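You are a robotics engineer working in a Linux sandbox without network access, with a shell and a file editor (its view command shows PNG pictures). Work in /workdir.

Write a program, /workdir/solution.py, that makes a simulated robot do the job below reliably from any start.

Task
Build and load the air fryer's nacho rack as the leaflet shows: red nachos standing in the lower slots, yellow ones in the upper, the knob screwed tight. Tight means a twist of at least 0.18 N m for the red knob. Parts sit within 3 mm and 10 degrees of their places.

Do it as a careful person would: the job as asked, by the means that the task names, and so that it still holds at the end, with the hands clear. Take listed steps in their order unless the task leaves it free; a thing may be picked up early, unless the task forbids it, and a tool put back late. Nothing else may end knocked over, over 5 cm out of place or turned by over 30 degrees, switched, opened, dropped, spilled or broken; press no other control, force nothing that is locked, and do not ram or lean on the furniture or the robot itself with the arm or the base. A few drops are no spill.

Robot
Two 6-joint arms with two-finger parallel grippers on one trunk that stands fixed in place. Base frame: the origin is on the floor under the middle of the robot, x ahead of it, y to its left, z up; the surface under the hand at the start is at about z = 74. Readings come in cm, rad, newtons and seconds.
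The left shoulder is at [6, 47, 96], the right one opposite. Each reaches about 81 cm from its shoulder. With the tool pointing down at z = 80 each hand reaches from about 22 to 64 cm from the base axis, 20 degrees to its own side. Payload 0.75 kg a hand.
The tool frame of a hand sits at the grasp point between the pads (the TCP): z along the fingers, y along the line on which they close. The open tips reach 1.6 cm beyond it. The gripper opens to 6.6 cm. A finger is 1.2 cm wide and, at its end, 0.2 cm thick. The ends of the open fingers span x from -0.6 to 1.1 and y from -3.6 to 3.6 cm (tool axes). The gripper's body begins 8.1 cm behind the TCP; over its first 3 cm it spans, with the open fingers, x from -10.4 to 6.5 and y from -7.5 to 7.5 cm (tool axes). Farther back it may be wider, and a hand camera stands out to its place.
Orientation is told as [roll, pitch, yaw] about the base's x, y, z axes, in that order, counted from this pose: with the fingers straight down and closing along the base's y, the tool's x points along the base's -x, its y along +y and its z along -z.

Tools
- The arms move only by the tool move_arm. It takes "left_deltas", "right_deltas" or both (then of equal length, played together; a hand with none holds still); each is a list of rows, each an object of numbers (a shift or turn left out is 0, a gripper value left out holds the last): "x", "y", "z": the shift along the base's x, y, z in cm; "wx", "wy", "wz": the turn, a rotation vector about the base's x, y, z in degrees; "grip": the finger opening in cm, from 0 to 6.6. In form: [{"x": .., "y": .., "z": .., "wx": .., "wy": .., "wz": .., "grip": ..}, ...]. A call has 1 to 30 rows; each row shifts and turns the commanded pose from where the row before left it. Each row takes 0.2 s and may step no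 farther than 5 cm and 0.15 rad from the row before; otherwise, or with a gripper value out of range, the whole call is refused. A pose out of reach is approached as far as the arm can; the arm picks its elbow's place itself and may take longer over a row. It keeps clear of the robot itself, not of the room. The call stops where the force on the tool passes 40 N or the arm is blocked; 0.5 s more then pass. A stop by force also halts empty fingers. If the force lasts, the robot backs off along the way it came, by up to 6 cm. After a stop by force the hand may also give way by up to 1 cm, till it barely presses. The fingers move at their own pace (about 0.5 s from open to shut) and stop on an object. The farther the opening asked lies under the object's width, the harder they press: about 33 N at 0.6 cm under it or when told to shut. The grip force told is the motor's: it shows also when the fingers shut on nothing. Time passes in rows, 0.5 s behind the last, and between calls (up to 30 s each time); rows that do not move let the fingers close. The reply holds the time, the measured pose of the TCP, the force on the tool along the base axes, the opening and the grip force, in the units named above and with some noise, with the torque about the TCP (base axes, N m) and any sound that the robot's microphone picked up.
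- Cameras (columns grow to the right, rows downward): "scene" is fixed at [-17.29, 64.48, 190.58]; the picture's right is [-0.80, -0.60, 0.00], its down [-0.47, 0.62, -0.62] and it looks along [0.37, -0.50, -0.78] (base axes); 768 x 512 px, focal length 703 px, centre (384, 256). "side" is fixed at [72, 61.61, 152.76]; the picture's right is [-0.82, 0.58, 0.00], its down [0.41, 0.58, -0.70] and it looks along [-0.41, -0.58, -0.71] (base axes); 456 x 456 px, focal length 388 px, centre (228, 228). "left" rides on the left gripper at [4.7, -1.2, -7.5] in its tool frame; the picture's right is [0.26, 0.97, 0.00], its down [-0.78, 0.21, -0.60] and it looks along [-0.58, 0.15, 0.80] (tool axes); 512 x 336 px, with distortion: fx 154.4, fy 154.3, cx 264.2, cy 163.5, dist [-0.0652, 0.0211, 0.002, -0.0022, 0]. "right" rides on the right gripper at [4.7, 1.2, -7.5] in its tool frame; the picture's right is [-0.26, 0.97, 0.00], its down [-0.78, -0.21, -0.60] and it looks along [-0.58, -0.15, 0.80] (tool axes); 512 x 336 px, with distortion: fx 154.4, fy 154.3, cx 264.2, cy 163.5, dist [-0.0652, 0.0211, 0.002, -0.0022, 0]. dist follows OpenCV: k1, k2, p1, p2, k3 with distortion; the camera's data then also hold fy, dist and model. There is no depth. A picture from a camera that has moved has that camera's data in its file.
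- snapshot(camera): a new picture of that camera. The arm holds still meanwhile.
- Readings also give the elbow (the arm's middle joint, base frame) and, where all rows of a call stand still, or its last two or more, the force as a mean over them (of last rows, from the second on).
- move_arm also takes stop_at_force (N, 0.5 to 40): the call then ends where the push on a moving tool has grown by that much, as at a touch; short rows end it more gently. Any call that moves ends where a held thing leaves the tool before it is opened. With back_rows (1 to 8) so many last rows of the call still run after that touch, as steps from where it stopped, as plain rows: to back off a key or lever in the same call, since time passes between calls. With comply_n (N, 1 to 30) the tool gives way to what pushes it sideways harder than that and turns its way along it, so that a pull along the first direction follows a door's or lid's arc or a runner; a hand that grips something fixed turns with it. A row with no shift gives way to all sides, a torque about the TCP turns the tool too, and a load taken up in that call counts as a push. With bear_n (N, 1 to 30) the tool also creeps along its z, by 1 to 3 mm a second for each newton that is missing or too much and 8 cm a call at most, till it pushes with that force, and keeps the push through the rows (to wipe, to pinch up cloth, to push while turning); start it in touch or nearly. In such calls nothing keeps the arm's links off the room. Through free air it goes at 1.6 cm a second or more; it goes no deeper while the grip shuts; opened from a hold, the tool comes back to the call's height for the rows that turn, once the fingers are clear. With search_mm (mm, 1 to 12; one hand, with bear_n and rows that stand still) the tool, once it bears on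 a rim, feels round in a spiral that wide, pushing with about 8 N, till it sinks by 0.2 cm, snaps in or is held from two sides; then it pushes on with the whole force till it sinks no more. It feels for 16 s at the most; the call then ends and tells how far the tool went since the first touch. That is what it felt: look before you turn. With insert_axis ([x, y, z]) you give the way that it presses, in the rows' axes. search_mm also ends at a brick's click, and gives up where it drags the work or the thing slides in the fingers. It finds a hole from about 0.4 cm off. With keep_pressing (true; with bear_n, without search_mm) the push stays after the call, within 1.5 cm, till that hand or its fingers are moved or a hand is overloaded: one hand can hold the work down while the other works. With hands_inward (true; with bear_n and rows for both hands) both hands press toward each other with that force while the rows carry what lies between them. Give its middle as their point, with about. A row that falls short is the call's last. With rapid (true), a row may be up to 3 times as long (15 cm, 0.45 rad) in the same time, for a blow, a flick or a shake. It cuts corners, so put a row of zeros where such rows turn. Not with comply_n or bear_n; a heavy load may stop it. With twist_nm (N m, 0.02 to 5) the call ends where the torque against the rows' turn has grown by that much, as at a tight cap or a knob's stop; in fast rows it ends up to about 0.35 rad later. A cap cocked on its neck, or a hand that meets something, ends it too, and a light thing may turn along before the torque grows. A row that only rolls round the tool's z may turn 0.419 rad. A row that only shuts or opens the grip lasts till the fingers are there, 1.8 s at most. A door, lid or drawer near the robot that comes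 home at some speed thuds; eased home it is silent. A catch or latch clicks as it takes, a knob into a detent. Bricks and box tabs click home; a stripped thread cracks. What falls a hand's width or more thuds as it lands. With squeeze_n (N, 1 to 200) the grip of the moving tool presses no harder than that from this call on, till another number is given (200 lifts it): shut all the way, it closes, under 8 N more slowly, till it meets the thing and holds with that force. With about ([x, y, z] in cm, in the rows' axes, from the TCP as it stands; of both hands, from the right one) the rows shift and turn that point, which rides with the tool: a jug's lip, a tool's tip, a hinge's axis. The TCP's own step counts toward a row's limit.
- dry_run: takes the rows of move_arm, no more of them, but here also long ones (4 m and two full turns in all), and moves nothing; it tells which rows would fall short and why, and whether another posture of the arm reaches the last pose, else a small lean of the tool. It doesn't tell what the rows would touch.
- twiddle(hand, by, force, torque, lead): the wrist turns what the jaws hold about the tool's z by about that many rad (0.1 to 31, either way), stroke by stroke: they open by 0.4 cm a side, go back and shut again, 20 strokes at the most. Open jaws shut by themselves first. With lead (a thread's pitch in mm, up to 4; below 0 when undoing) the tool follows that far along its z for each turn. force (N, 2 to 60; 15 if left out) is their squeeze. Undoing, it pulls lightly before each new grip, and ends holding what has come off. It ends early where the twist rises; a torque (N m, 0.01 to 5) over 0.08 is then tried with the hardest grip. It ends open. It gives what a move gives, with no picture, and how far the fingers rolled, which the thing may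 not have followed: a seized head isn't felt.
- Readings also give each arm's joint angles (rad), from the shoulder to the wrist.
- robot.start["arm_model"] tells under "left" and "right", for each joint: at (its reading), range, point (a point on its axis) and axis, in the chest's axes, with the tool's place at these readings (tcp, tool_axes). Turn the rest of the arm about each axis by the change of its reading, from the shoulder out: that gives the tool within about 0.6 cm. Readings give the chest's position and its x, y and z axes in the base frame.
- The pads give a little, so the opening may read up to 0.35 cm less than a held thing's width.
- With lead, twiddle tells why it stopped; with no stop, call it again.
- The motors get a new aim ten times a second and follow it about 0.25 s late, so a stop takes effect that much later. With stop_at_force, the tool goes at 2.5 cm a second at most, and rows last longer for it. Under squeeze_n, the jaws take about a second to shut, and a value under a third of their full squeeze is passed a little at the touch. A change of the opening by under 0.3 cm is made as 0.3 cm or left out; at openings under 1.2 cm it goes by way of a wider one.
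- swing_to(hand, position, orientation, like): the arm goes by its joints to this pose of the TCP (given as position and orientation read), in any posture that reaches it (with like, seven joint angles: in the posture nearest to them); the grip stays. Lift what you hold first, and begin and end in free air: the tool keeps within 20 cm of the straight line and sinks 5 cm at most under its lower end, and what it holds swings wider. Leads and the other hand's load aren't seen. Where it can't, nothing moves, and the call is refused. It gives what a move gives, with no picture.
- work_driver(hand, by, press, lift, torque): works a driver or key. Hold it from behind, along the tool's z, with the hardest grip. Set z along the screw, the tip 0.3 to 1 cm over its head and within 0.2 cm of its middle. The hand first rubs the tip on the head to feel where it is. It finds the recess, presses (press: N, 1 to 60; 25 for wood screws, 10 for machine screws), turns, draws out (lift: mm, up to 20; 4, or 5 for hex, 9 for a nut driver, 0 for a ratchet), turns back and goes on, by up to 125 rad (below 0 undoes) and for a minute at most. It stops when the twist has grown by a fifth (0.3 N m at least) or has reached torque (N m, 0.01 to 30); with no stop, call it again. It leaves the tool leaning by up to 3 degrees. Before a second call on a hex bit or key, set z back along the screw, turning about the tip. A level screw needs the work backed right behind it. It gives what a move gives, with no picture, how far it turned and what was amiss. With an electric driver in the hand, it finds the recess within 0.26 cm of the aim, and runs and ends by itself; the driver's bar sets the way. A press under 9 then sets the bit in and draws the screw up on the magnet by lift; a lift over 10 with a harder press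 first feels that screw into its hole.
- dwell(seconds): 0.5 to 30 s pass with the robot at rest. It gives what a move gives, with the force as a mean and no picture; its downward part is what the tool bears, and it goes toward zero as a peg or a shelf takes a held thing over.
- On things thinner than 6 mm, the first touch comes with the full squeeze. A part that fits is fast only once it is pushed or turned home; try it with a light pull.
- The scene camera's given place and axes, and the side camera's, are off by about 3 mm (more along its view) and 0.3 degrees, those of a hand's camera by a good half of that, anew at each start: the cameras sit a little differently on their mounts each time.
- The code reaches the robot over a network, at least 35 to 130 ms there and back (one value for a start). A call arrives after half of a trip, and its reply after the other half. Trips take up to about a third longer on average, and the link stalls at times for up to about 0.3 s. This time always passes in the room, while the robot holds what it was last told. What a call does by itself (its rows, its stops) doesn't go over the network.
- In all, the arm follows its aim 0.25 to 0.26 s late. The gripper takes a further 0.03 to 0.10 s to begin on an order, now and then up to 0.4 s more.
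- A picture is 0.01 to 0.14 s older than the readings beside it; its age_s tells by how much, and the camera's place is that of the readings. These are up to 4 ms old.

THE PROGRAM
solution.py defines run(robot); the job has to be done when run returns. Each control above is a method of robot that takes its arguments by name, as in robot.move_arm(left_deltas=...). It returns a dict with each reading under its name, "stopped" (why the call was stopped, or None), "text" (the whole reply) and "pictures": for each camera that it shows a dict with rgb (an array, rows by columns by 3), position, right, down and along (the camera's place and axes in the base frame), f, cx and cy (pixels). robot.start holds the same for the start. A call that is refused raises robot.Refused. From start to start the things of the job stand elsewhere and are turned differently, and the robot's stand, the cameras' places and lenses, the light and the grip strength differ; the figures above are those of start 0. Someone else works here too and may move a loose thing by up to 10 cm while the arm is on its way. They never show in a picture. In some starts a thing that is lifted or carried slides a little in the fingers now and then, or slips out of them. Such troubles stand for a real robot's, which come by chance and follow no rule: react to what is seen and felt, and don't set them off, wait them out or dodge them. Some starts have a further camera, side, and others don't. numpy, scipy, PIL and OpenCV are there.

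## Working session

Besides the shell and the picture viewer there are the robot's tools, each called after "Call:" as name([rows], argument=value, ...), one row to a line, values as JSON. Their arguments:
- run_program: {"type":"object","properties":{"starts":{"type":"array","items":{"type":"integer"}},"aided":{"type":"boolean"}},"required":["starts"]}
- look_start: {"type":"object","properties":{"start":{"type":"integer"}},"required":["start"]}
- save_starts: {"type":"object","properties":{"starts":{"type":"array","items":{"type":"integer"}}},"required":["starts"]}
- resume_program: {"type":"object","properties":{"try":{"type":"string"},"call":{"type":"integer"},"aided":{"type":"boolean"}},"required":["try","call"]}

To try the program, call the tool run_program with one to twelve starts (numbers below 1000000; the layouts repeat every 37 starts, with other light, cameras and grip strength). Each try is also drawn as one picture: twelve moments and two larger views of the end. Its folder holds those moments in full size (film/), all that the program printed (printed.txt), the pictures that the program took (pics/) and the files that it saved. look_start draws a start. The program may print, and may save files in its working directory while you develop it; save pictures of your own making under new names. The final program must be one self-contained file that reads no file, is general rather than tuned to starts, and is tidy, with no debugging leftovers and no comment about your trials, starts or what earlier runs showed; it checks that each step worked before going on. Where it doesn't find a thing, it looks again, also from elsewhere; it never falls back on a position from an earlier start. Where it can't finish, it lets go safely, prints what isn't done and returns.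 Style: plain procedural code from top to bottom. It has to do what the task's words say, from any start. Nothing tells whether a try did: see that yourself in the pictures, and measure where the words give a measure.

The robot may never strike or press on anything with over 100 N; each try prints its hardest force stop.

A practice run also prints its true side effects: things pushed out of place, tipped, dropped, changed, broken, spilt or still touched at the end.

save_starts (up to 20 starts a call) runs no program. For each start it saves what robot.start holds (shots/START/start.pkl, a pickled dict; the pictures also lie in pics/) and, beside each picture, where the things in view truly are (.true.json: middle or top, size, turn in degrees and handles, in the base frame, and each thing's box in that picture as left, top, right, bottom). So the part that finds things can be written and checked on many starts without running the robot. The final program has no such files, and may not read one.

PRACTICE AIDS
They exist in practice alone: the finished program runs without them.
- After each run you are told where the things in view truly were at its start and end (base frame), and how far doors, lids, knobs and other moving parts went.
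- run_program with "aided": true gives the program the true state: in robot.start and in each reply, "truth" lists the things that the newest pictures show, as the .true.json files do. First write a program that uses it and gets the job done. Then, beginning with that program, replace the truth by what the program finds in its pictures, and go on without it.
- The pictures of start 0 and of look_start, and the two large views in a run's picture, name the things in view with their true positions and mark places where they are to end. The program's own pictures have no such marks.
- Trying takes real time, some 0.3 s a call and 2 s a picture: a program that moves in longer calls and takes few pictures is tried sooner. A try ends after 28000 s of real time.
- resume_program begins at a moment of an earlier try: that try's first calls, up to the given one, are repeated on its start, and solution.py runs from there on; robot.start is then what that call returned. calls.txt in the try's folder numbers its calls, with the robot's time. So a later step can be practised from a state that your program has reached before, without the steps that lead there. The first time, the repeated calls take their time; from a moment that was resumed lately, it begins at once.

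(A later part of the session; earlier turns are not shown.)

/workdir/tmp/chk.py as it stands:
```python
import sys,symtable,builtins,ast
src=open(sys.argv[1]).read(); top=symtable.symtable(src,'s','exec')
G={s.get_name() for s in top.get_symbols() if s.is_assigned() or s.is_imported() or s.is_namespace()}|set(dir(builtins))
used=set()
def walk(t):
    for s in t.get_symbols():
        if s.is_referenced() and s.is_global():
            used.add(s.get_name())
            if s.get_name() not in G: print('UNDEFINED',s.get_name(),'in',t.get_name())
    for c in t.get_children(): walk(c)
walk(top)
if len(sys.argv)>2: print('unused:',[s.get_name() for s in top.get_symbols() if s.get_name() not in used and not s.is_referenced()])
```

```bash
cd /workdir && cat runs/027_start0/out.txt | cut -c1-200
```

```text
   truth [('black dri', [39.1, -4.6, 79.1], -129.0), ('round slo', [39.1, -4.5, 81.8], -129.0), ('round slo', [39.1, -4.6, 76.1], 53.0), ('black ris', [39.1, -4.5, 79.0], -95.0)]
fwd 523 q5 2.588 pos [38.85 -3.51 86.62] tq [0.11, 0.19, 0.06] F [-10.8 -12.7   5.1] 2.63 None
   truth [('black dri', [39.1, -4.6, 79.1], -129.0), ('round slo', [39.1, -4.5, 81.8], -129.0), ('round slo', [39.1, -4.6, 76.1], 54.0), ('black ris', [39.1, -4.5, 79.0], -94.0)]
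relieve 525 q5 2.593 pos [38.85 -3.51 86.61] tq [0.23, -0.06, 0.07] F [-13.6 -15.5   0.9] 2.63 None
open 526 q5 2.598 pos [38.88 -3.51 86.48] tq [-0.17, 0.2, -0.05] F [-8.1 -9.5  0.9] 3.64 None
back 528 q5 -2.104 pos [39.11 -3.59 86.03] tq [-0.09, 0.19, -0.02] F [3.6 3.4 2.1] 3.64 None
   truth [('black dri', [39.1, -4.6, 79.1], -129.0), ('round slo', [39.1, -4.5, 81.8], -129.0), ('round slo', [39.1, -4.6, 76.1], 54.0), ('black ris', [39.1, -4.5, 79.0], -94.0)]
shut 530 q5 -2.11 pos [39.13 -3.66 86.01] tq [0.35, -0.38, -0.03] F [-3.4 -4.5  0.7] 2.63 None
fwd 532 q5 2.589 pos [39.18 -3.55 85.92] tq [-0.2, 0.52, 0.08] F [10.  11.4  6.7] 2.63 None
   truth [('black dri', [39.4, -4.8, 79.1], -129.0), ('round slo', [39.4, -4.7, 81.8], -129.0), ('round slo', [39.4, -4.8, 76.1], 54.0), ('black ris', [39.4, -4.7, 79.0], -95.0)]
open 534 q5 2.601 pos [39.1  -3.57 85.9 ] tq [0.21, -0.03, 0.03] F [-0.4 -0.2 -0.3] 3.64 None
back 536 q5 -2.099 pos [39.   -3.69 85.43] tq [-0.22, 0.11, -0.03] F [ 9.2 12.7  0.8] 3.64 None
   truth [('black dri', [39.4, -4.8, 79.1], -129.0), ('round slo', [39.4, -4.7, 81.8], -129.0), ('round slo', [39.4, -4.8, 76.1], 54.0), ('black ris', [39.4, -4.7, 79.0], -95.0)]
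shut 538 q5 -2.105 pos [39.01 -3.85 85.44] tq [0.22, -0.27, -0.01] F [ -7.9 -12.2   0.5] 2.44 None
fwd 540 q5 2.58 pos [39.4  -4.33 85.01] tq [-0.18, 0.58, 0.07] F [14.3 12.6  4.2] 2.34 None
   truth [('black dri', [39.8, -5.1, 79.1], -129.0), ('round slo', [39.8, -5.0, 81.9], -129.0), ('round slo', [39.8, -5.1, 76.2], 54.0), ('black ris', [39.8, -5.0, 79.0], -94.0)]
open 542 q5 2.594 pos [39.04 -3.77 85.01] tq [-0.17, 0.24, 0.02] F [ 8.5 10.  -0.4] 3.56 None
back 544 q5 -2.105 pos [38.95 -3.85 84.24] tq [-0.18, 0.17, -0.1] F [17.5 22.8 -3. ] 3.56 None
   truth [('black dri', [39.8, -5.1, 79.1], -129.0), ('round slo', [39.8, -5.0, 81.8], -129.0), ('round slo', [39.8, -5.1, 76.1], 54.0), ('black ris', [39.8, -5.0, 79.0], -94.0)]
shut 546 q5 -2.11 pos [39.06 -3.67 84.69] tq [0.87, -0.37, -0.03] F [-1.4 -2.2 -7.4] 2.44 None
STOPPED 547 stopped in row 4 (right hand): the torque grew by the amount asked; the commanded pose is now the measured one 0.5446418383403487
fwd 547 q5 -1.638 pos [38.54 -3.24 84.83] tq [0.57, -0.35, -0.08] F [-4.1 -4.8  0.5] 2.39 stopped in row 4 (right hand): the torque grew by the amount asked; the commanded pose is now the measured one
   truth [('black dri', [39.1, -4.9, 79.6], -137.0), ('round slo', [39.3, -4.8, 82.5], -137.0), ('round slo', [38.9, -5.1, 76.7], 46.0), ('black ris', [39.1, -5.0, 79.6], -101.0)]
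step 549 q5 -1.64 pos [38.56 -3.23 84.85] tq [0.47, -0.46, 0.1] F [-5.3 -6.8 -0.3] 2.39 None
step 550 q5 -1.631 pos [38.54 -3.22 84.84] tq [0.3, -0.24, 0.18] F [ 9.2 12.5  3. ] 2.39 None
step 551 q5 -1.618 pos [38.52 -3.2  84.85] tq [0.35, -0.29, 0.19] F [6.  7.5 0.7] 2.39 None
step 552 q5 -1.595 pos [38.44 -3.11 84.9 ] tq [0.58, -0.52, 0.11] F [-15.1 -20.   -0.5] 2.37 None
step 553 q5 -1.584 pos [38.41 -3.14 84.86] tq [0.37, -0.3, 0.16] F [10.1 15.9  3.9] 2.37 None
step 554 q5 -1.56 pos [38.42 -3.11 84.87] tq [0.52, -0.3, 0.16] F [-10.  -13.2   0.9] 2.39 None
   truth [('black dri', [38.9, -4.9, 79.7], -138.0), ('round slo', [39.1, -4.7, 82.5], -138.0), ('round slo', [38.8, -5.0, 76.7], 45.0), ('black ris', [38.9, -4.9, 79.6], -102.0)]
step 556 q5 -1.543 pos [38.39 -3.07 84.87] tq [0.26, -0.4, 0.08] F [1.1 3.7 0.6] 2.37 None
step 557 q5 -1.531 pos [38.39 -3.   84.91] tq [0.66, -0.51, 0.17] F [-16.5 -21.2   0.4] 2.37 None
step 558 q5 -1.514 pos [38.35 -3.05 84.84] tq [0.68, -0.32, 0.1] F [0.2 1.1 0.3] 2.39 None
step 559 q5 -1.503 pos [38.36 -3.05 84.84] tq [0.43, -0.27, 0.16] F [ 0.1  2.  -0.1] 2.39 None
step 560 q5 -1.482 pos [38.29 -2.97 84.83] tq [0.28, -0.37, 0.12] F [ 5.  10.4  2.5] 2.39 None
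step 561 q5 -1.473 pos [38.33 -2.98 84.9 ] tq [0.7, -0.55, 0.15] F [-15.9 -20.2  -0.2] 2.37 None
   truth [('black dri', [38.7, -4.7, 79.7], -141.0), ('round slo', [38.9, -4.6, 82.5], -141.0), ('round slo', [38.5, -4.9, 76.8], 42.0), ('black ris', [38.7, -4.7, 79.6], -105.0)]
step 563 q5 -1.452 pos [38.31 -2.94 84.89] tq [0.73, -0.65, 0.22] F [-8.8 -8.6 -0.5] 2.37 None
step 564 q5 -1.439 pos [38.26 -2.92 84.88] tq [0.47, -0.49, 0.21] F [-1.9 -0.3 -0.2] 2.39 None
step 565 q5 -1.418 pos [38.19 -2.94 84.77] tq [0.35, -0.47, 0.12] F [10.3 17.1  4.4] 2.39 None
step 566 q5 -1.402 pos [38.19 -2.93 84.77] tq [0.36, -0.4, 0.17] F [ 6.  11.3  1.3] 2.39 None
step 567 q5 -1.386 pos [38.29 -2.95 84.93] tq [0.6, -0.6, 0.18] F [-16.6 -19.7   0.5] 2.37 None
step 568 q5 -1.364 pos [38.21 -2.9  84.79] tq [0.4, -0.57, 0.1] F [4.2 9.1 3.2] 2.39 None
   truth [('black dri', [38.5, -4.6, 79.6], -144.0), ('round slo', [38.7, -4.5, 82.4], -144.0), ('round slo', [38.3, -4.7, 76.7], 38.0), ('black ris', [38.5, -4.6, 79.5], -109.0)]
step 570 q5 -1.354 pos [38.21 -2.86 84.79] tq [0.37, -0.4, 0.17] F [ 5.2 10.8  2.9] 2.39 None
step 571 q5 -1.337 pos [38.21 -2.85 84.89] tq [0.65, -0.61, 0.17] F [-16.7 -19.2   0.3] 2.37 None
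step 572 q5 -1.323 pos [38.18 -2.82 84.89] tq [0.3, -0.48, 0.18] F [1.1 4.9 0.7] 2.39 None
step 573 q5 -1.303 pos [38.19 -2.81 84.9 ] tq [0.71, -0.69, 0.2] F [-15.5 -17.8  -0.5] 2.39 None
step 574 q5 -1.289 pos [38.22 -2.87 84.95] tq [0.56, -0.57, 0.17] F [-14.3 -16.2   1.1] 2.37 None
step 575 q5 -1.27 pos [38.11 -2.79 84.83] tq [0.17, -0.58, 0.13] F [10.  18.3  7.1] 2.39 None
   truth [('black dri', [38.4, -4.5, 79.6], -148.0), ('round slo', [38.6, -4.4, 82.5], -148.0), ('round slo', [38.1, -4.6, 76.7], 35.0), ('black ris', [38.3, -4.6, 79.6], -113.0)]
step 577 q5 -1.251 pos [38.09 -2.74 84.8 ] tq [0.35, -0.57, 0.15] F [ 7.4 14.5  2.2] 2.39 None
open 578 q5 -1.243 pos [37.99 -3.01 84.83] tq [0.2, -0.23, 0.01] F [-13.4 -14.4  -1.9] 4.03 None
   truth [('black dri', [38.0, -4.7, 79.1], -149.0), ('round slo', [38.0, -4.7, 81.8], -149.0), ('round slo', [38.0, -4.7, 76.1], 34.0), ('black ris', [38.0, -4.7, 79.0], -113.0)]
```

```bash
cd /workdir && ls && ls src tmp && wc -l src/* && cat mk.sh && cat src/a_arm.py
```

```text
dev_base.py
mk.sh
pics
runs
shots
solution.py
src
start0
tmp
src:
a_arm.py
b_see.py
c_cal.py
d_find.py
dev.py
e_hand.py
f_stack.py
g_nacho.py

tmp:
a.png
an1.py
an10.py
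an2.py
an3.py
an4.py
an5.py
an6.py
an7.py
an8.py
an9.py
b.png
blob.py
cam.py
chk.py
e1.py
e2.py
e3.py
e4.py
e5.py
e6.py
e7.py
fits.pkl
fr.py
fr2.py
good.pkl
kin.py
kin_part.py
lay.py
lib.py
mont.py
mv.py
plt.py
q1.py
res.py
rk.py
src_ctx3
t1.py
t10.py
t11.py
t12.py
t13.py
t14.py
t15.py
t16.py
t17.py
t2.py
t3.py
t4.py
t5.py
t6.py
t7.py
t8.py
t9.py
v1.py
v2.py
  266 src/a_arm.py
  256 src/b_see.py
   37 src/c_cal.py
  309 src/d_find.py
   58 src/dev.py
  228 src/e_hand.py
  144 src/f_stack.py
  183 src/g_nacho.py
 1481 total
#!/bin/bash
# usage: mk.sh experiment.py  (dev build)  |  mk.sh  (final build)
cd /workdir
if [ -n "$1" ]; then cat src/[a-z]_*.py | sed 's/^def run(robot)/def real_run(robot)/' | cat - src/dev.py "$@" > solution.py
else cat src/[a-z]_*.py | grep -v '#DEV' > solution.py; fi
python3 tmp/chk.py solution.py
from types import SimpleNamespace

import cv2
import numpy as np
from scipy.ndimage import gaussian_filter, map_coordinates
from scipy.optimize import least_squares
from scipy.spatial.transform import Rotation

# Lengths are in cm, angles in rad, poses are 4 x 4 matrices in the base frame.
DEG = np.pi / 180
UPPER_ARM, FOREARM, HAND = 30.585, 30.0, 19.98
REACH = 58.0
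WIDE = 6.6
DOWN = np.diag([-1.0, 1.0, -1.0, 1.0])

job = SimpleNamespace()


class Unfinished(Exception):
    """The job cannot go on."""


class Dropped(Exception):
    """A held thing has left the fingers."""


def need(condition, message):
    if not condition:
        raise Unfinished(message)


# ---------------------------------------------------------------- geometry

def shift(x=0.0, y=0.0, z=0.0):
    pose = np.eye(4)
    pose[:3, 3] = x, y, z
    return pose


def turn(x=0.0, y=0.0, z=0.0):
    pose = np.eye(4)
    pose[:3, :3] = cv2.Rodrigues(np.array([x, y, z], float))[0]
    return pose


def placed(x, y, z, yaw=0.0):
    return shift(x, y, z) @ turn(z=yaw)


def nudge(six):
    return shift(*six[:3]) @ turn(*six[3:])


def turn_of(pose):
    return Rotation.from_matrix(pose[:3, :3]).as_rotvec()


def gap(a, b):
    """Shift and turn from pose a to pose b, along the base's axes."""
    return np.r_[b[:3, 3] - a[:3, 3], turn_of(b @ inv(a))]


def inv(pose):
    return np.linalg.inv(pose)


def apply(pose, points):
    return np.asarray(points, float) @ pose[:3, :3].T + pose[:3, 3]


def yaw_of(pose):
    return np.arctan2(-pose[0, 1], pose[1, 1])


def wrap(angle, period=2 * np.pi):
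    return (angle + period / 2) % period - period / 2


def apart(a, b):
    return np.hypot(a[0] - b[0], a[1] - b[1])


def bearing(a, b):
    return np.arctan2(b[1] - a[1], b[0] - a[0])


def heading(angle):
    return np.array([np.cos(angle), np.sin(angle), 0.0])


def tool_at(point, yaw, lean=0.0):
    """Fingers down at the point, the camera looking along yaw, the tips leaning that way."""
    return placed(*point, yaw) @ turn(y=-lean) @ DOWN


# ---------------------------------------------------------------- the arms

def forward(arm, q):
    return (shift(*arm.shoulder) @ turn(z=q[0]) @ turn(y=q[1]) @ shift(z=UPPER_ARM) @ turn(y=q[2])
            @ shift(z=FOREARM) @ turn(z=q[3]) @ turn(y=q[4]) @ turn(z=q[5]) @ shift(z=HAND))


def wrist(arm, pose):
    return pose[:3, 3] - HAND * pose[:3, 2] - arm.shoulder


def inverse(arm, pose):
    w = wrist(arm, pose)
    waist = np.arctan2(w[1], w[0])
    elbow = np.arccos(np.clip((w @ w - UPPER_ARM ** 2 - FOREARM ** 2) / (2 * UPPER_ARM * FOREARM), -1, 0.96))
    lift = np.arctan2(np.hypot(w[0], w[1]), w[2]) - np.arctan2(FOREARM * np.sin(elbow),
                                                              UPPER_ARM + FOREARM * np.cos(elbow))
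    m = (turn(z=waist) @ turn(y=lift + elbow)).T[:3, :3] @ pose[:3, :3]
    return np.array([waist, lift, elbow, np.arctan2(m[1, 2], m[0, 2]), np.arccos(m[2, 2]),
                     np.arctan2(m[2, 1], -m[2, 0])])


def reaches(arm, pose, reach=REACH):
    return np.linalg.norm(wrist(arm, pose)) <= reach


def read_pose(arm, reply):
    pose = shift(*reply[arm.side + "_position"])
    pose[:3, :3] = Rotation.from_euler("xyz", reply[arm.side + "_orientation"]).as_matrix()
    return pose @ DOWN


def take(reply):
    for arm in job.arms:
        arm.q = inverse(arm, read_pose(arm, reply))
        arm.opening = reply[arm.side + "_opening"]
        arm.force = np.array(reply[arm.side + "_contact_force"], float)
    return reply


def where(arm):
    """The true pose of the tool: the readings, corrected by the calibration."""
    return forward(arm, arm.q + arm.offsets)


def aim(arm, q, play):
    """The command that holds the joints at q; each joint trails it by its band of friction."""
    stretch = UPPER_ARM * np.sin(q[1]) + FOREARM * np.sin(q[1] + q[2])
    band = np.array([2.3, 4.5 + 0.31 * stretch, 6.0, 3.2, 3.6, 2.2])
    sag = np.array([0, -0.31 * stretch, 0, 0, 0, 0])
    return forward(arm, q + (play * band + sag) / 1000)


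def drive(arm, poses, rest=0, **options):
    """Lead the tool through true poses, one for each row. Returns why it stopped, if it did."""
    q, play, rows = arm.q, arm.play, []
    for pose in poses:
        goal = inverse(arm, pose) - arm.offsets
        after = np.clip(play + (goal - q) / 0.0008, -1, 1)
        if goal[4] < 0.25 or abs(goal[3]) > 1.9 or abs(goal[5]) > 3.0 or goal[2] < 0.33: print('POSTURE', DEV.n, goal / DEG) #DEV
        step = gap(aim(arm, q, play), aim(arm, goal, after))
        parts = int(max(np.linalg.norm(step[:3]) / 4.9, np.linalg.norm(step[3:]) / 0.145)) + 1
        values = np.r_[step[:3], step[3:] / DEG] / parts
        rows += [dict(zip(("x", "y", "z", "wx", "wy", "wz"), values.tolist()))] * parts
        q, play = goal, after
    rows += [{}] * rest
    before = arm.q, arm.play #DEV
    arm.play = play
    for first in range(0, len(rows), 30):
        reply = take(job.robot.move_arm(**{arm.side + "_deltas": rows[first:first + 30]}, **options))
        if reply["stopped"]:
            print('STOPPED', DEV.n, reply['stopped'][:150], arm.q[2]) #DEV
            arm.play = np.zeros(6)
        if arm.holding and arm.opening < 0.4 * arm.holding:
            print('DROPPED', DEV.n, arm.holding, where(arm)[:3, 3]) #DEV
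            arm.holding = 0.0
            raise Dropped()
        if reply["stopped"]:
            return reply["stopped"]
    DEV.drives.append((DEV.n, arm.side, *before, q, play, arm.q, len(poses), rest)) #DEV
    return None


def line(arm, start, end, speed):
    """Poses along a straight line, easing in and out; the wrist neither flips nor rolls through its stop."""
    ends = []
    for pose in (start, end):
        facing = bearing(arm.shoulder, pose[:3, 3])
        yaw = facing + wrap(yaw_of(pose) - facing)
        ends.append(np.r_[pose[:3, 3], yaw, turn_of(turn(z=-yaw) @ pose @ DOWN)])
    change = ends[1] - ends[0]
    length = max(np.linalg.norm(change[:3]), 22 * np.linalg.norm(change[3:]))
    count = int(length / (0.2 * speed) * 1.3) + 1
    t = np.arange(1, count + 1) / count
    poses = []
    for v in ends[0] + np.outer(t - 0.1 * np.sin(2 * np.pi * t), change):
        for share in np.linspace(1, 0, 21):
            pose = placed(*v[:4]) @ turn(*share * v[4:]) @ DOWN
            q = inverse(arm, pose)
            if q[4] > 0.28 and abs(q[3]) < 1.95:
                break
        poses.append(pose)
    return poses


def glide(arm, *stops, speed=16.0, **options):
    poses = [where(arm)]
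    for stop in stops:
        poses += line(arm, poses[-1], stop, speed)
    return drive(arm, poses[1:], **options)


def without_reversing(arm, pose):
    """The pose nearest to the given one that needs no raising of the shoulder, whose friction would spoil the aim."""
    goal, shoulder = inverse(arm, pose), arm.q[1] + arm.offsets[1]
    if goal[1] >= shoulder:
        return pose
    others = least_squares(lambda x: gap(pose, forward(arm, np.insert(x, 1, shoulder))) * (1, 1, 1, 6, 6, 6),
                           np.delete(goal, 1)).x
    return forward(arm, np.insert(others, 1, shoulder))


def lower(arm, pose, step=0.4, push=0.6):
    """Go straight down to the pose in short, corrected steps. Returns how far above it something held the tool."""
    held, left, spare = 0.0, where(arm)[2, 3] - pose[2, 3], 2
    for _ in range(50):
        aside = apart(where(arm)[:3, 3], pose[:3, 3])
        spare -= left < 0.08
        if held > push or (left < 0.08 and (aside < 0.1 or spare < 0)):
            break
        ask = min(step if aside < 0.08 + 0.1 * left else 0.2, left)
        if drive(arm, [without_reversing(arm, shift(z=left - max(ask, 0)) @ pose)]):
            break
        gone = left - (where(arm)[2, 3] - pose[2, 3])
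        left -= gone
        held = held + ask - gone if gone < 0.4 * ask else 0.0
        if VERBOSE: print('  lower', DEV.n, round(ask, 2), err(arm, pose), arm.force, arm.opening) #DEV
    return where(arm)[2, 3] - pose[2, 3]


def wiggle(arm, radius, twist):
    """Stir the fingers' ends round from the wrist, turning them to and fro, so that a held part finds its way in."""
    start, t = where(arm), np.arange(1, 25) / 24
    size = np.sin(np.pi * t) * radius / HAND
    return drive(arm, [shift(*start[:3, 3]) @ turn(z=twist * np.sin(2 * np.pi * u)) @ shift(*-start[:3, 3]) @ start
                       @ shift(z=-HAND) @ turn(a * np.cos(8 * np.pi * u), a * np.sin(8 * np.pi * u)) @ shift(z=HAND)
                       for u, a in zip(t, size)])


def open_to(arm, opening):
    arm.holding = 0.0
    if abs(arm.opening - opening) > 0.15:
        take(job.robot.move_arm(**{arm.side + "_deltas": [{"grip": float(opening)}]}))


def shut_on(arm, width):
    """Shut the fingers. Returns whether they hold a thing of about that width."""
    take(job.robot.move_arm(**{arm.side + "_deltas": [{"grip": 0.0}]}))
    arm.holding = width if max(width - 0.45, 0.4 * width) < arm.opening < width + 0.3 else 0.0
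    return arm.holding > 0


def new_arm(side, start):
    shoulder = np.add(start["chest position"], start["arm_model"][side]["point"][1])
    arm = SimpleNamespace(side=side, shoulder=shoulder, offsets=np.zeros(6), play=np.zeros(6), holding=0.0,
                          tint=table_tint(start["pictures"][side]))
    arm.mount = inv(read_pose(arm, start)) @ camera_pose(start["pictures"][side])
    arm.lens = arm.mount
    return arm
```

```bash
cd /workdir && cat src/d_find.py
```

```text
# ---------------------------------------------------------------- the things of the job

def tube(radius, low, high, count=40):
    return np.r_[ring(radius, low, count), ring(radius, high, count)]


def box(length, width, low, high):
    return np.array([(a * length / 2, b * width / 2, z) for a in (-1, 1) for b in (-1, 1) for z in (low, high)])


def dark_paint(view):
    return view.rgb[..., 2]


def steel_paint(view):
    return -view.rgb[..., 0]


def wood_paint(view):
    return view.rgb[..., 2] - view.rgb[..., 0]


def red_paint(view):
    return 2 * view.rgb[..., 1] - view.rgb[..., 0] - view.rgb[..., 2]


def yellow_paint(view):
    return -red_paint(view)


PAINTS = {"red": red_paint, "yellow": yellow_paint, "dark": dark_paint, "wood": wood_paint, "grey": rack_paint}
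BOSS, SHOULDER, TIP = 1.1, 8.55, 10.1
POST_TIP = tube(0.3, SHOULDER, TIP, 16)
NACHO = np.array([(x + 0.35 * np.cos(a), y, z + 0.35 * np.sin(a)) for x, z in ((-2.23, 0.35), (2.23, 0.35), (0, 4.15))
                  for a in np.arange(12) * np.pi / 6 for y in (-0.15, 0.15)])
NACHO_BACK = np.array([(side * 2.0 * t, 0, 4.25 - 3.6 * t) for side in (-1, 1) for t in np.linspace(0, 0.6, 6)])

# Each thing's origin is under its middle. z: the height at which its colour is sought; pinch and width: where
# and how thick it is gripped; lean and reach: how far the tool may lean and the arm stretch with it.
THINGS = {
    "pan": dict(colour=DARK, radius=8.9, height=1.6, z=1.0, pinch=8.0, width=0.95, lean=56, reach=56.3, paint="dark",
                bodies=[np.r_[ring(8.76, 0, 60), ring(8.9, 1.53, 60)]], spin=1e-4),
    "rack": dict(colour=GREY, radius=8.45, height=2.1, z=0.5, pinch=1.62, width=2.4, lean=34, reach=57.5, paint="grey",
                 bodies=HOLES, spin=0.3, slots=[turn(z=45 * k * DEG) @ shift(5.3, 0, PLATE) for k in range(8)]),
    "riser": dict(colour=DARK, radius=1.35, height=3.57, z=2.2, pinch=2.5, width=2.66, lean=50, reach=REACH,
                  paint="dark", bodies=[tube(1.33, 0, 3.57, 24)], spin=1e-4),
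    "knob": dict(colour=RED, radius=1.35, height=3.06, z=2.5, pinch=2.2, width=2.65, lean=48, reach=REACH, paint="red",
                 bodies=[apply(turn(z=22.5 * DEG), tube(1.4, 1.75, 3.06, 8))], spin=0.3),
    "stand": dict(radius=8.0, z=1.2, paint="wood", bodies=[box(25.0, 7.17, 0, 1.17)], spin=0.1,
                  slots=[placed((k - 3.5) * 3.1, 0, 1.2, np.pi / 2) for k in range(8)]),
}


def new_thing(name):
    return SimpleNamespace(name=name, pose=None, foot=0.0, load=[None] * 8, **THINGS[name])


def refit(thing, view, pose, spread=None):
    """A thing's pose near the given one, and how well the picture bears it out, from 0 to 1."""
    if spread is None:
        spread = (1, 1, 0.15, 0.02, 0.02, thing.spin) if thing.foot else (1, 1, 0.05, 0.002, 0.002, thing.spin)
    widths = {"rack": (4, 3, 2, 1.5), "stand": (10, 6, 3, 2, 1.5)}.get(thing.name, (6, 3, 2, 1.5))
    pose, share, count = fit([view], PAINTS[thing.paint], thing.bodies, pose, spread, widths)
    if VERBOSE: print('  refit', thing.name, six(pose), round(share, 2), count) #DEV
    return pose, share * min(1, count / (8 * thing.radius))


def guess_stand(views, near, within):
    """The rough pose of a nacho stand, its long axis pointing away from the robot, in a list."""
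    points, kinds = top_view(views, near, within + 15, job.table + 1.5)
    reds = cv2.blur((kinds == RED).astype(np.float32), (25, 25)) > 0.004
    cells, best = grid((0, 0), 15, CELL, 0), (0.45, [])
    for yaw in np.arange(-88, 90, 4) * DEG:
        local = abs(apply(turn(z=-yaw), cells))
        score = stand_out(kinds, [WOOD, RED], np.maximum(local[..., 0] - 12.5, local[..., 1] - 3.7))
        score *= (apart(points.T, near).T <= within) * (0.7 + 0.3 * reds)
        if score.max() > best[0]:
            best = score.max(), [placed(*points[np.unravel_index(score.argmax(), score.shape)][:2], job.table, yaw)]
    return best[1]


def guesses(thing, view, near, within):
    """Rough poses that a thing may have, within some distance of a place."""
    found, foot = [], job.table + thing.foot
    for middle in find_discs([view], thing.colour, thing.radius, foot + thing.z, near, within):
        if not between_stands(middle) or (thing.name == "riser" and apart(middle, job.pan.pose[:3, 3]) < 8):
            continue
        guess = shift(middle[0], middle[1], foot)
        if thing.name == "rack":
            guess = match_holes(view, guess, 1.2)
        if thing.name in ("rack", "knob"):
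            found += [guess, guess @ turn(z=22.5 * DEG)]
        else:
            found += [shift(*k * heading(bearing(view.pose[:3, 3], middle))) @ guess for k in (0, -0.9, 0.9)]
    return found


def seek(thing, views, near, within):
    """The pose of a thing that stands within some distance of a place, or None."""
    rough = guess_stand(views, near, within) if thing.name == "stand" else None
    best = 0.25 if rough else 0.55, None
    for view in views:
        for guess in guesses(thing, view, near, within) if rough is None else rough:
            pose, merit = refit(thing, view, guess)
            merit -= 0.004 * apart(pose[:3, 3], view.pose[:3, 3])
            if merit > best[0]:
                best = merit, pose
    return best[1]


def note(thing, pose):
    """Keep a thing's pose. A rack on the post keeps the order of its slots, and tells where the pan is."""
    if thing is job.pan:
        pose = placed(*pose[:2, 3], job.table, yaw_of(thing.pose))
    if thing is job.tier:
        pose = pose @ turn(z=45 * DEG * round((yaw_of(thing.pose) - yaw_of(pose)) / (45 * DEG)))
        note(job.pan, pose)
    thing.pose = pose


def see_again(thing, view):
    """Refine a thing's pose from a picture. Returns whether it is still about where it was."""
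    pose, merit = refit(thing, view, thing.pose)
    if merit < 0.45 and thing.name == "rack":
        pose, merit = refit(thing, view, match_holes(view, thing.pose, 0.9, 9))
    if merit >= 0.45:
        note(thing, pose)
    return merit >= 0.45


def see_post(view):
    """Refine the pan's place from the bright tip of its post."""
    pose, share, count = fit([view], steel_paint, [POST_TIP], job.pan.pose, (0.3, 0.3, 0.02, 1e-4, 1e-4, 1e-4),
                             (5, 3, 2, 1.5))
    if VERBOSE: print('  post', six(pose), share, count) #DEV
    if share > 0.45 and count > 8 and apart(pose[:3, 3], job.pan.pose[:3, 3]) < 0.3:
        note(job.pan, pose)


def square_up(view, rack):
    """Turn a rack's pose by an eighth if need be, so that its axes lie as the square hole in its hub."""
    hole = box(0.95, 0.95, 2.09, 2.1)
    fits = [fit([view], rack_paint, [hole], rack.pose @ turn(z=yaw), (0.05, 0.05, 0.02, 1e-4, 1e-4, 1e-4), (2, 1.5))[1]
            for yaw in (0, 45 * DEG)]
    if VERBOSE: print('  square', fits) #DEV
    if fits[1] > fits[0]:
        rack.pose = rack.pose @ turn(z=45 * DEG)


def between_stands(point):
    return all(arm.stand.pose is None or side_of(arm) * apply(inv(arm.stand.pose), point)[1] < -3.5 for arm in job.arms)


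def nacho_colour(views, pose):
    """'red' or 'yellow' for a nacho that stands at the pose, else None."""
    values = np.array([sample(view, red_paint(view), apply(pose, NACHO_BACK)[None]) for view in views])
    value = np.nanmedian(values) if np.isfinite(values).sum() > 3 else 0.0
    if VERBOSE: print('  chroma', round(value)) #DEV
    return "red" if value < -22 else "yellow" if value > 14 else None


def floor_plan(views, near):
    """For each cell of the table: how far it is from the table's edge, and from things that are no parts of the job."""
    points, kinds = top_view(views, near, 70, job.table)
    blue = cv2.morphologyEx((kinds == BLUE).astype(np.uint8), cv2.MORPH_OPEN, np.ones((3, 3)))
    _, parts, stats, _ = cv2.connectedComponentsWithStats(blue)
    large = np.isin(parts, 1 + np.flatnonzero(stats[1:, cv2.CC_STAT_AREA] > 0.1 * stats[1:, cv2.CC_STAT_AREA].max()))
    table = np.zeros_like(blue)
    cv2.fillConvexPoly(table, cv2.convexHull(cv2.findNonZero(large.astype(np.uint8))), 1)
    taken = (table > 0) & (blue == 0)
    for x, y, radius, top in obstacles():
        taken &= apart(points.T, (x, y)).T > radius + 2.5
    taken = cv2.morphologyEx(taken.astype(np.uint8), cv2.MORPH_OPEN, np.ones((7, 7)))
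    edge, room, depth = (CELL * cv2.distanceTransform(m, cv2.DIST_L2, cv2.DIST_MASK_PRECISE)
                         for m in (table, 1 - taken, taken))
    return SimpleNamespace(points=points, edge=edge, room=room - depth)


def obstacles(without=()):
    """The things of the job as upright cylinders: x, y, radius and the height of the top."""
    found = []
    for thing in job.loose + [arm.stand for arm in job.arms]:
        if any(thing is other for other in without):
            continue
        if thing.name == "stand":
            found += [(*(thing.pose @ slot)[:2, 3], 3.8, job.table + 5.7) for slot in thing.slots]
        else:
            found.append((*thing.pose[:2, 3], thing.radius, job.table + thing.height))
    return found


# ---------------------------------------------------------------- looking round

def side_of(arm):
    return np.sign(arm.shoulder[1])


def park(arm):
    """Raise the hand and take it back to its own side."""
    home = tool_at(arm.shoulder + 30 * heading(-10 * DEG * side_of(arm)) + (0, 0, job.table + 24 - arm.shoulder[2]), 0)
    if apart(where(arm)[:3, 3], home[:3, 3]) > 3:
        travel(arm, home)


def travel(arm, pose, clear=None, **options):
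    """Go up, across at a safe height over the table, and down to the pose. The other arm makes way first."""
    if job.busy is not arm:
        other, job.busy = job.busy, None
        if other is not None:
            park(other)
        job.busy = arm
    if clear is None:
        clear = job.top + (6.5 if arm.holding else 4.0)
    stops = []
    for end in (where(arm), pose):
        high = shift(z=max(job.table + clear - end[2, 3], 0)) @ end
        while not reaches(arm, high) and high[2, 3] > end[2, 3] + 0.1:
            high = shift(*-0.3 * heading(bearing(arm.shoulder, high[:3, 3]))) @ high
        stops.append(high)
    return glide(arm, *stops, pose, **options)


def look_over(arm, middle, aside=0.0):
    """Pictures from high up that together show the table round a point."""
    views = []
    for ahead in (-15, 2, 19):
        travel(arm, vantage(arm, np.r_[middle[0] + ahead, middle[1] + aside, job.table], 36, 0.0))
        views.append(look(arm))
    return views


def locate(arm, thing):
    """Look for a thing where it was last seen, then farther round. Returns the pictures."""
    thing = job.tier if thing is job.pan and job.tier else thing
    last = thing.pose[:3, 3]
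    for distance, within in ((22, 12), (32, 16), (None, 45)):
        if distance is None:
            views = look_over(arm, last, 8 * side_of(arm))
        else:
            travel(arm, vantage(arm, last + (0, 0, thing.z), distance), rest=1)
            views = [look(arm)]
            if thing.radius > 2 and see_again(thing, views[0]):
                return views
        pose = seek(thing, views, last, within)
        if pose is not None:
            note(thing, pose)
            return views
    raise Unfinished("the %s was not found" % thing.name)


def agree_on_pan(middle):
    """Turn each arm's frame about its shoulder till both arms see the pan in the same place."""
    seen = [seek(job.pan, arm.views, middle, 40) for arm in job.arms]
    if any(pose is None for pose in seen):
        return
    levers = [np.cross((0, 0, 1), pose[:3, 3] - arm.shoulder)[:2] for arm, pose in zip(job.arms, seen)]
    angles = np.linalg.solve(np.c_[levers[0], -levers[1]], seen[1][:2, 3] - seen[0][:2, 3])
    print('agree', angles * 1000) #DEV
    if abs(angles).max() < 0.04:
        for arm, angle in zip(job.arms, angles):
            swing = shift(*arm.shoulder) @ turn(z=angle) @ shift(*-arm.shoulder)
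            arm.offsets[0] += angle
            for thing in arm.views + [arm.rack]:
                thing.pose = swing @ thing.pose


def survey():
    """Calibrate both arms on their racks, find all the things and map the table."""
    for arm in job.arms:
        home = arm.shoulder + 45 * heading(-33 * DEG * side_of(arm))
        seen = [make_view(arm, job.robot.start["pictures"][arm.side])]
        for aside in (0, -10, 10, None):
            places = find_discs(seen, GREY, 8.4, job.table + 0.5, home, 24)
            arm.rack.pose = calibrate(arm, shift(*places[0])) if places else None
            if arm.rack.pose is not None or aside is None:
                break
            seen = look_over(arm, home, aside)
        need(arm.rack.pose is not None, "the %s rack was not found" % arm.side)
        arm.views = look_over(arm, arm.rack.pose[:3, 3])
    middle = (job.arms[0].rack.pose[:3, 3] + job.arms[1].rack.pose[:3, 3]) / 2
    agree_on_pan(middle)
    for aside in (-12, 12, None):
        views = job.arms[0].views + job.arms[1].views
        for arm in job.arms:
            if arm.stand.pose is None:
                arm.stand.pose = seek(arm.stand, arm.views, arm.rack.pose[:3, 3] + (5, 18 * side_of(arm), 0), 22)
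        for part in job.loose:
            if part.pose is None and (part is job.pan or job.pan.pose is not None):
                part.pose = seek(part, views, middle, 45)
        missing = [thing.name for thing in job.loose + [arm.stand for arm in job.arms] if thing.pose is None]
        if not missing or aside is None:
            break
        for arm in job.arms:
            arm.views = look_over(arm, arm.rack.pose[:3, 3] + (4, 0, 0), aside * side_of(arm))
    need(not missing, "not found: " + ", ".join(missing))
    job.floor = floor_plan(views, middle)
    for arm in job.arms: arm.views = None #DEV


def begin(robot):
    job.robot, job.table, job.busy, job.tier, job.top = robot, 74.0, None, None, TIP
    job.arms = [new_arm(side, robot.start) for side in ("left", "right")]
    job.pan, job.riser, job.knob = job.loose = [new_thing(name) for name in ("pan", "riser", "knob")]
    for arm in job.arms:
        arm.rack, arm.stand = new_thing("rack"), new_thing("stand")
        job.loose.append(arm.rack)
    take(robot.start)
```

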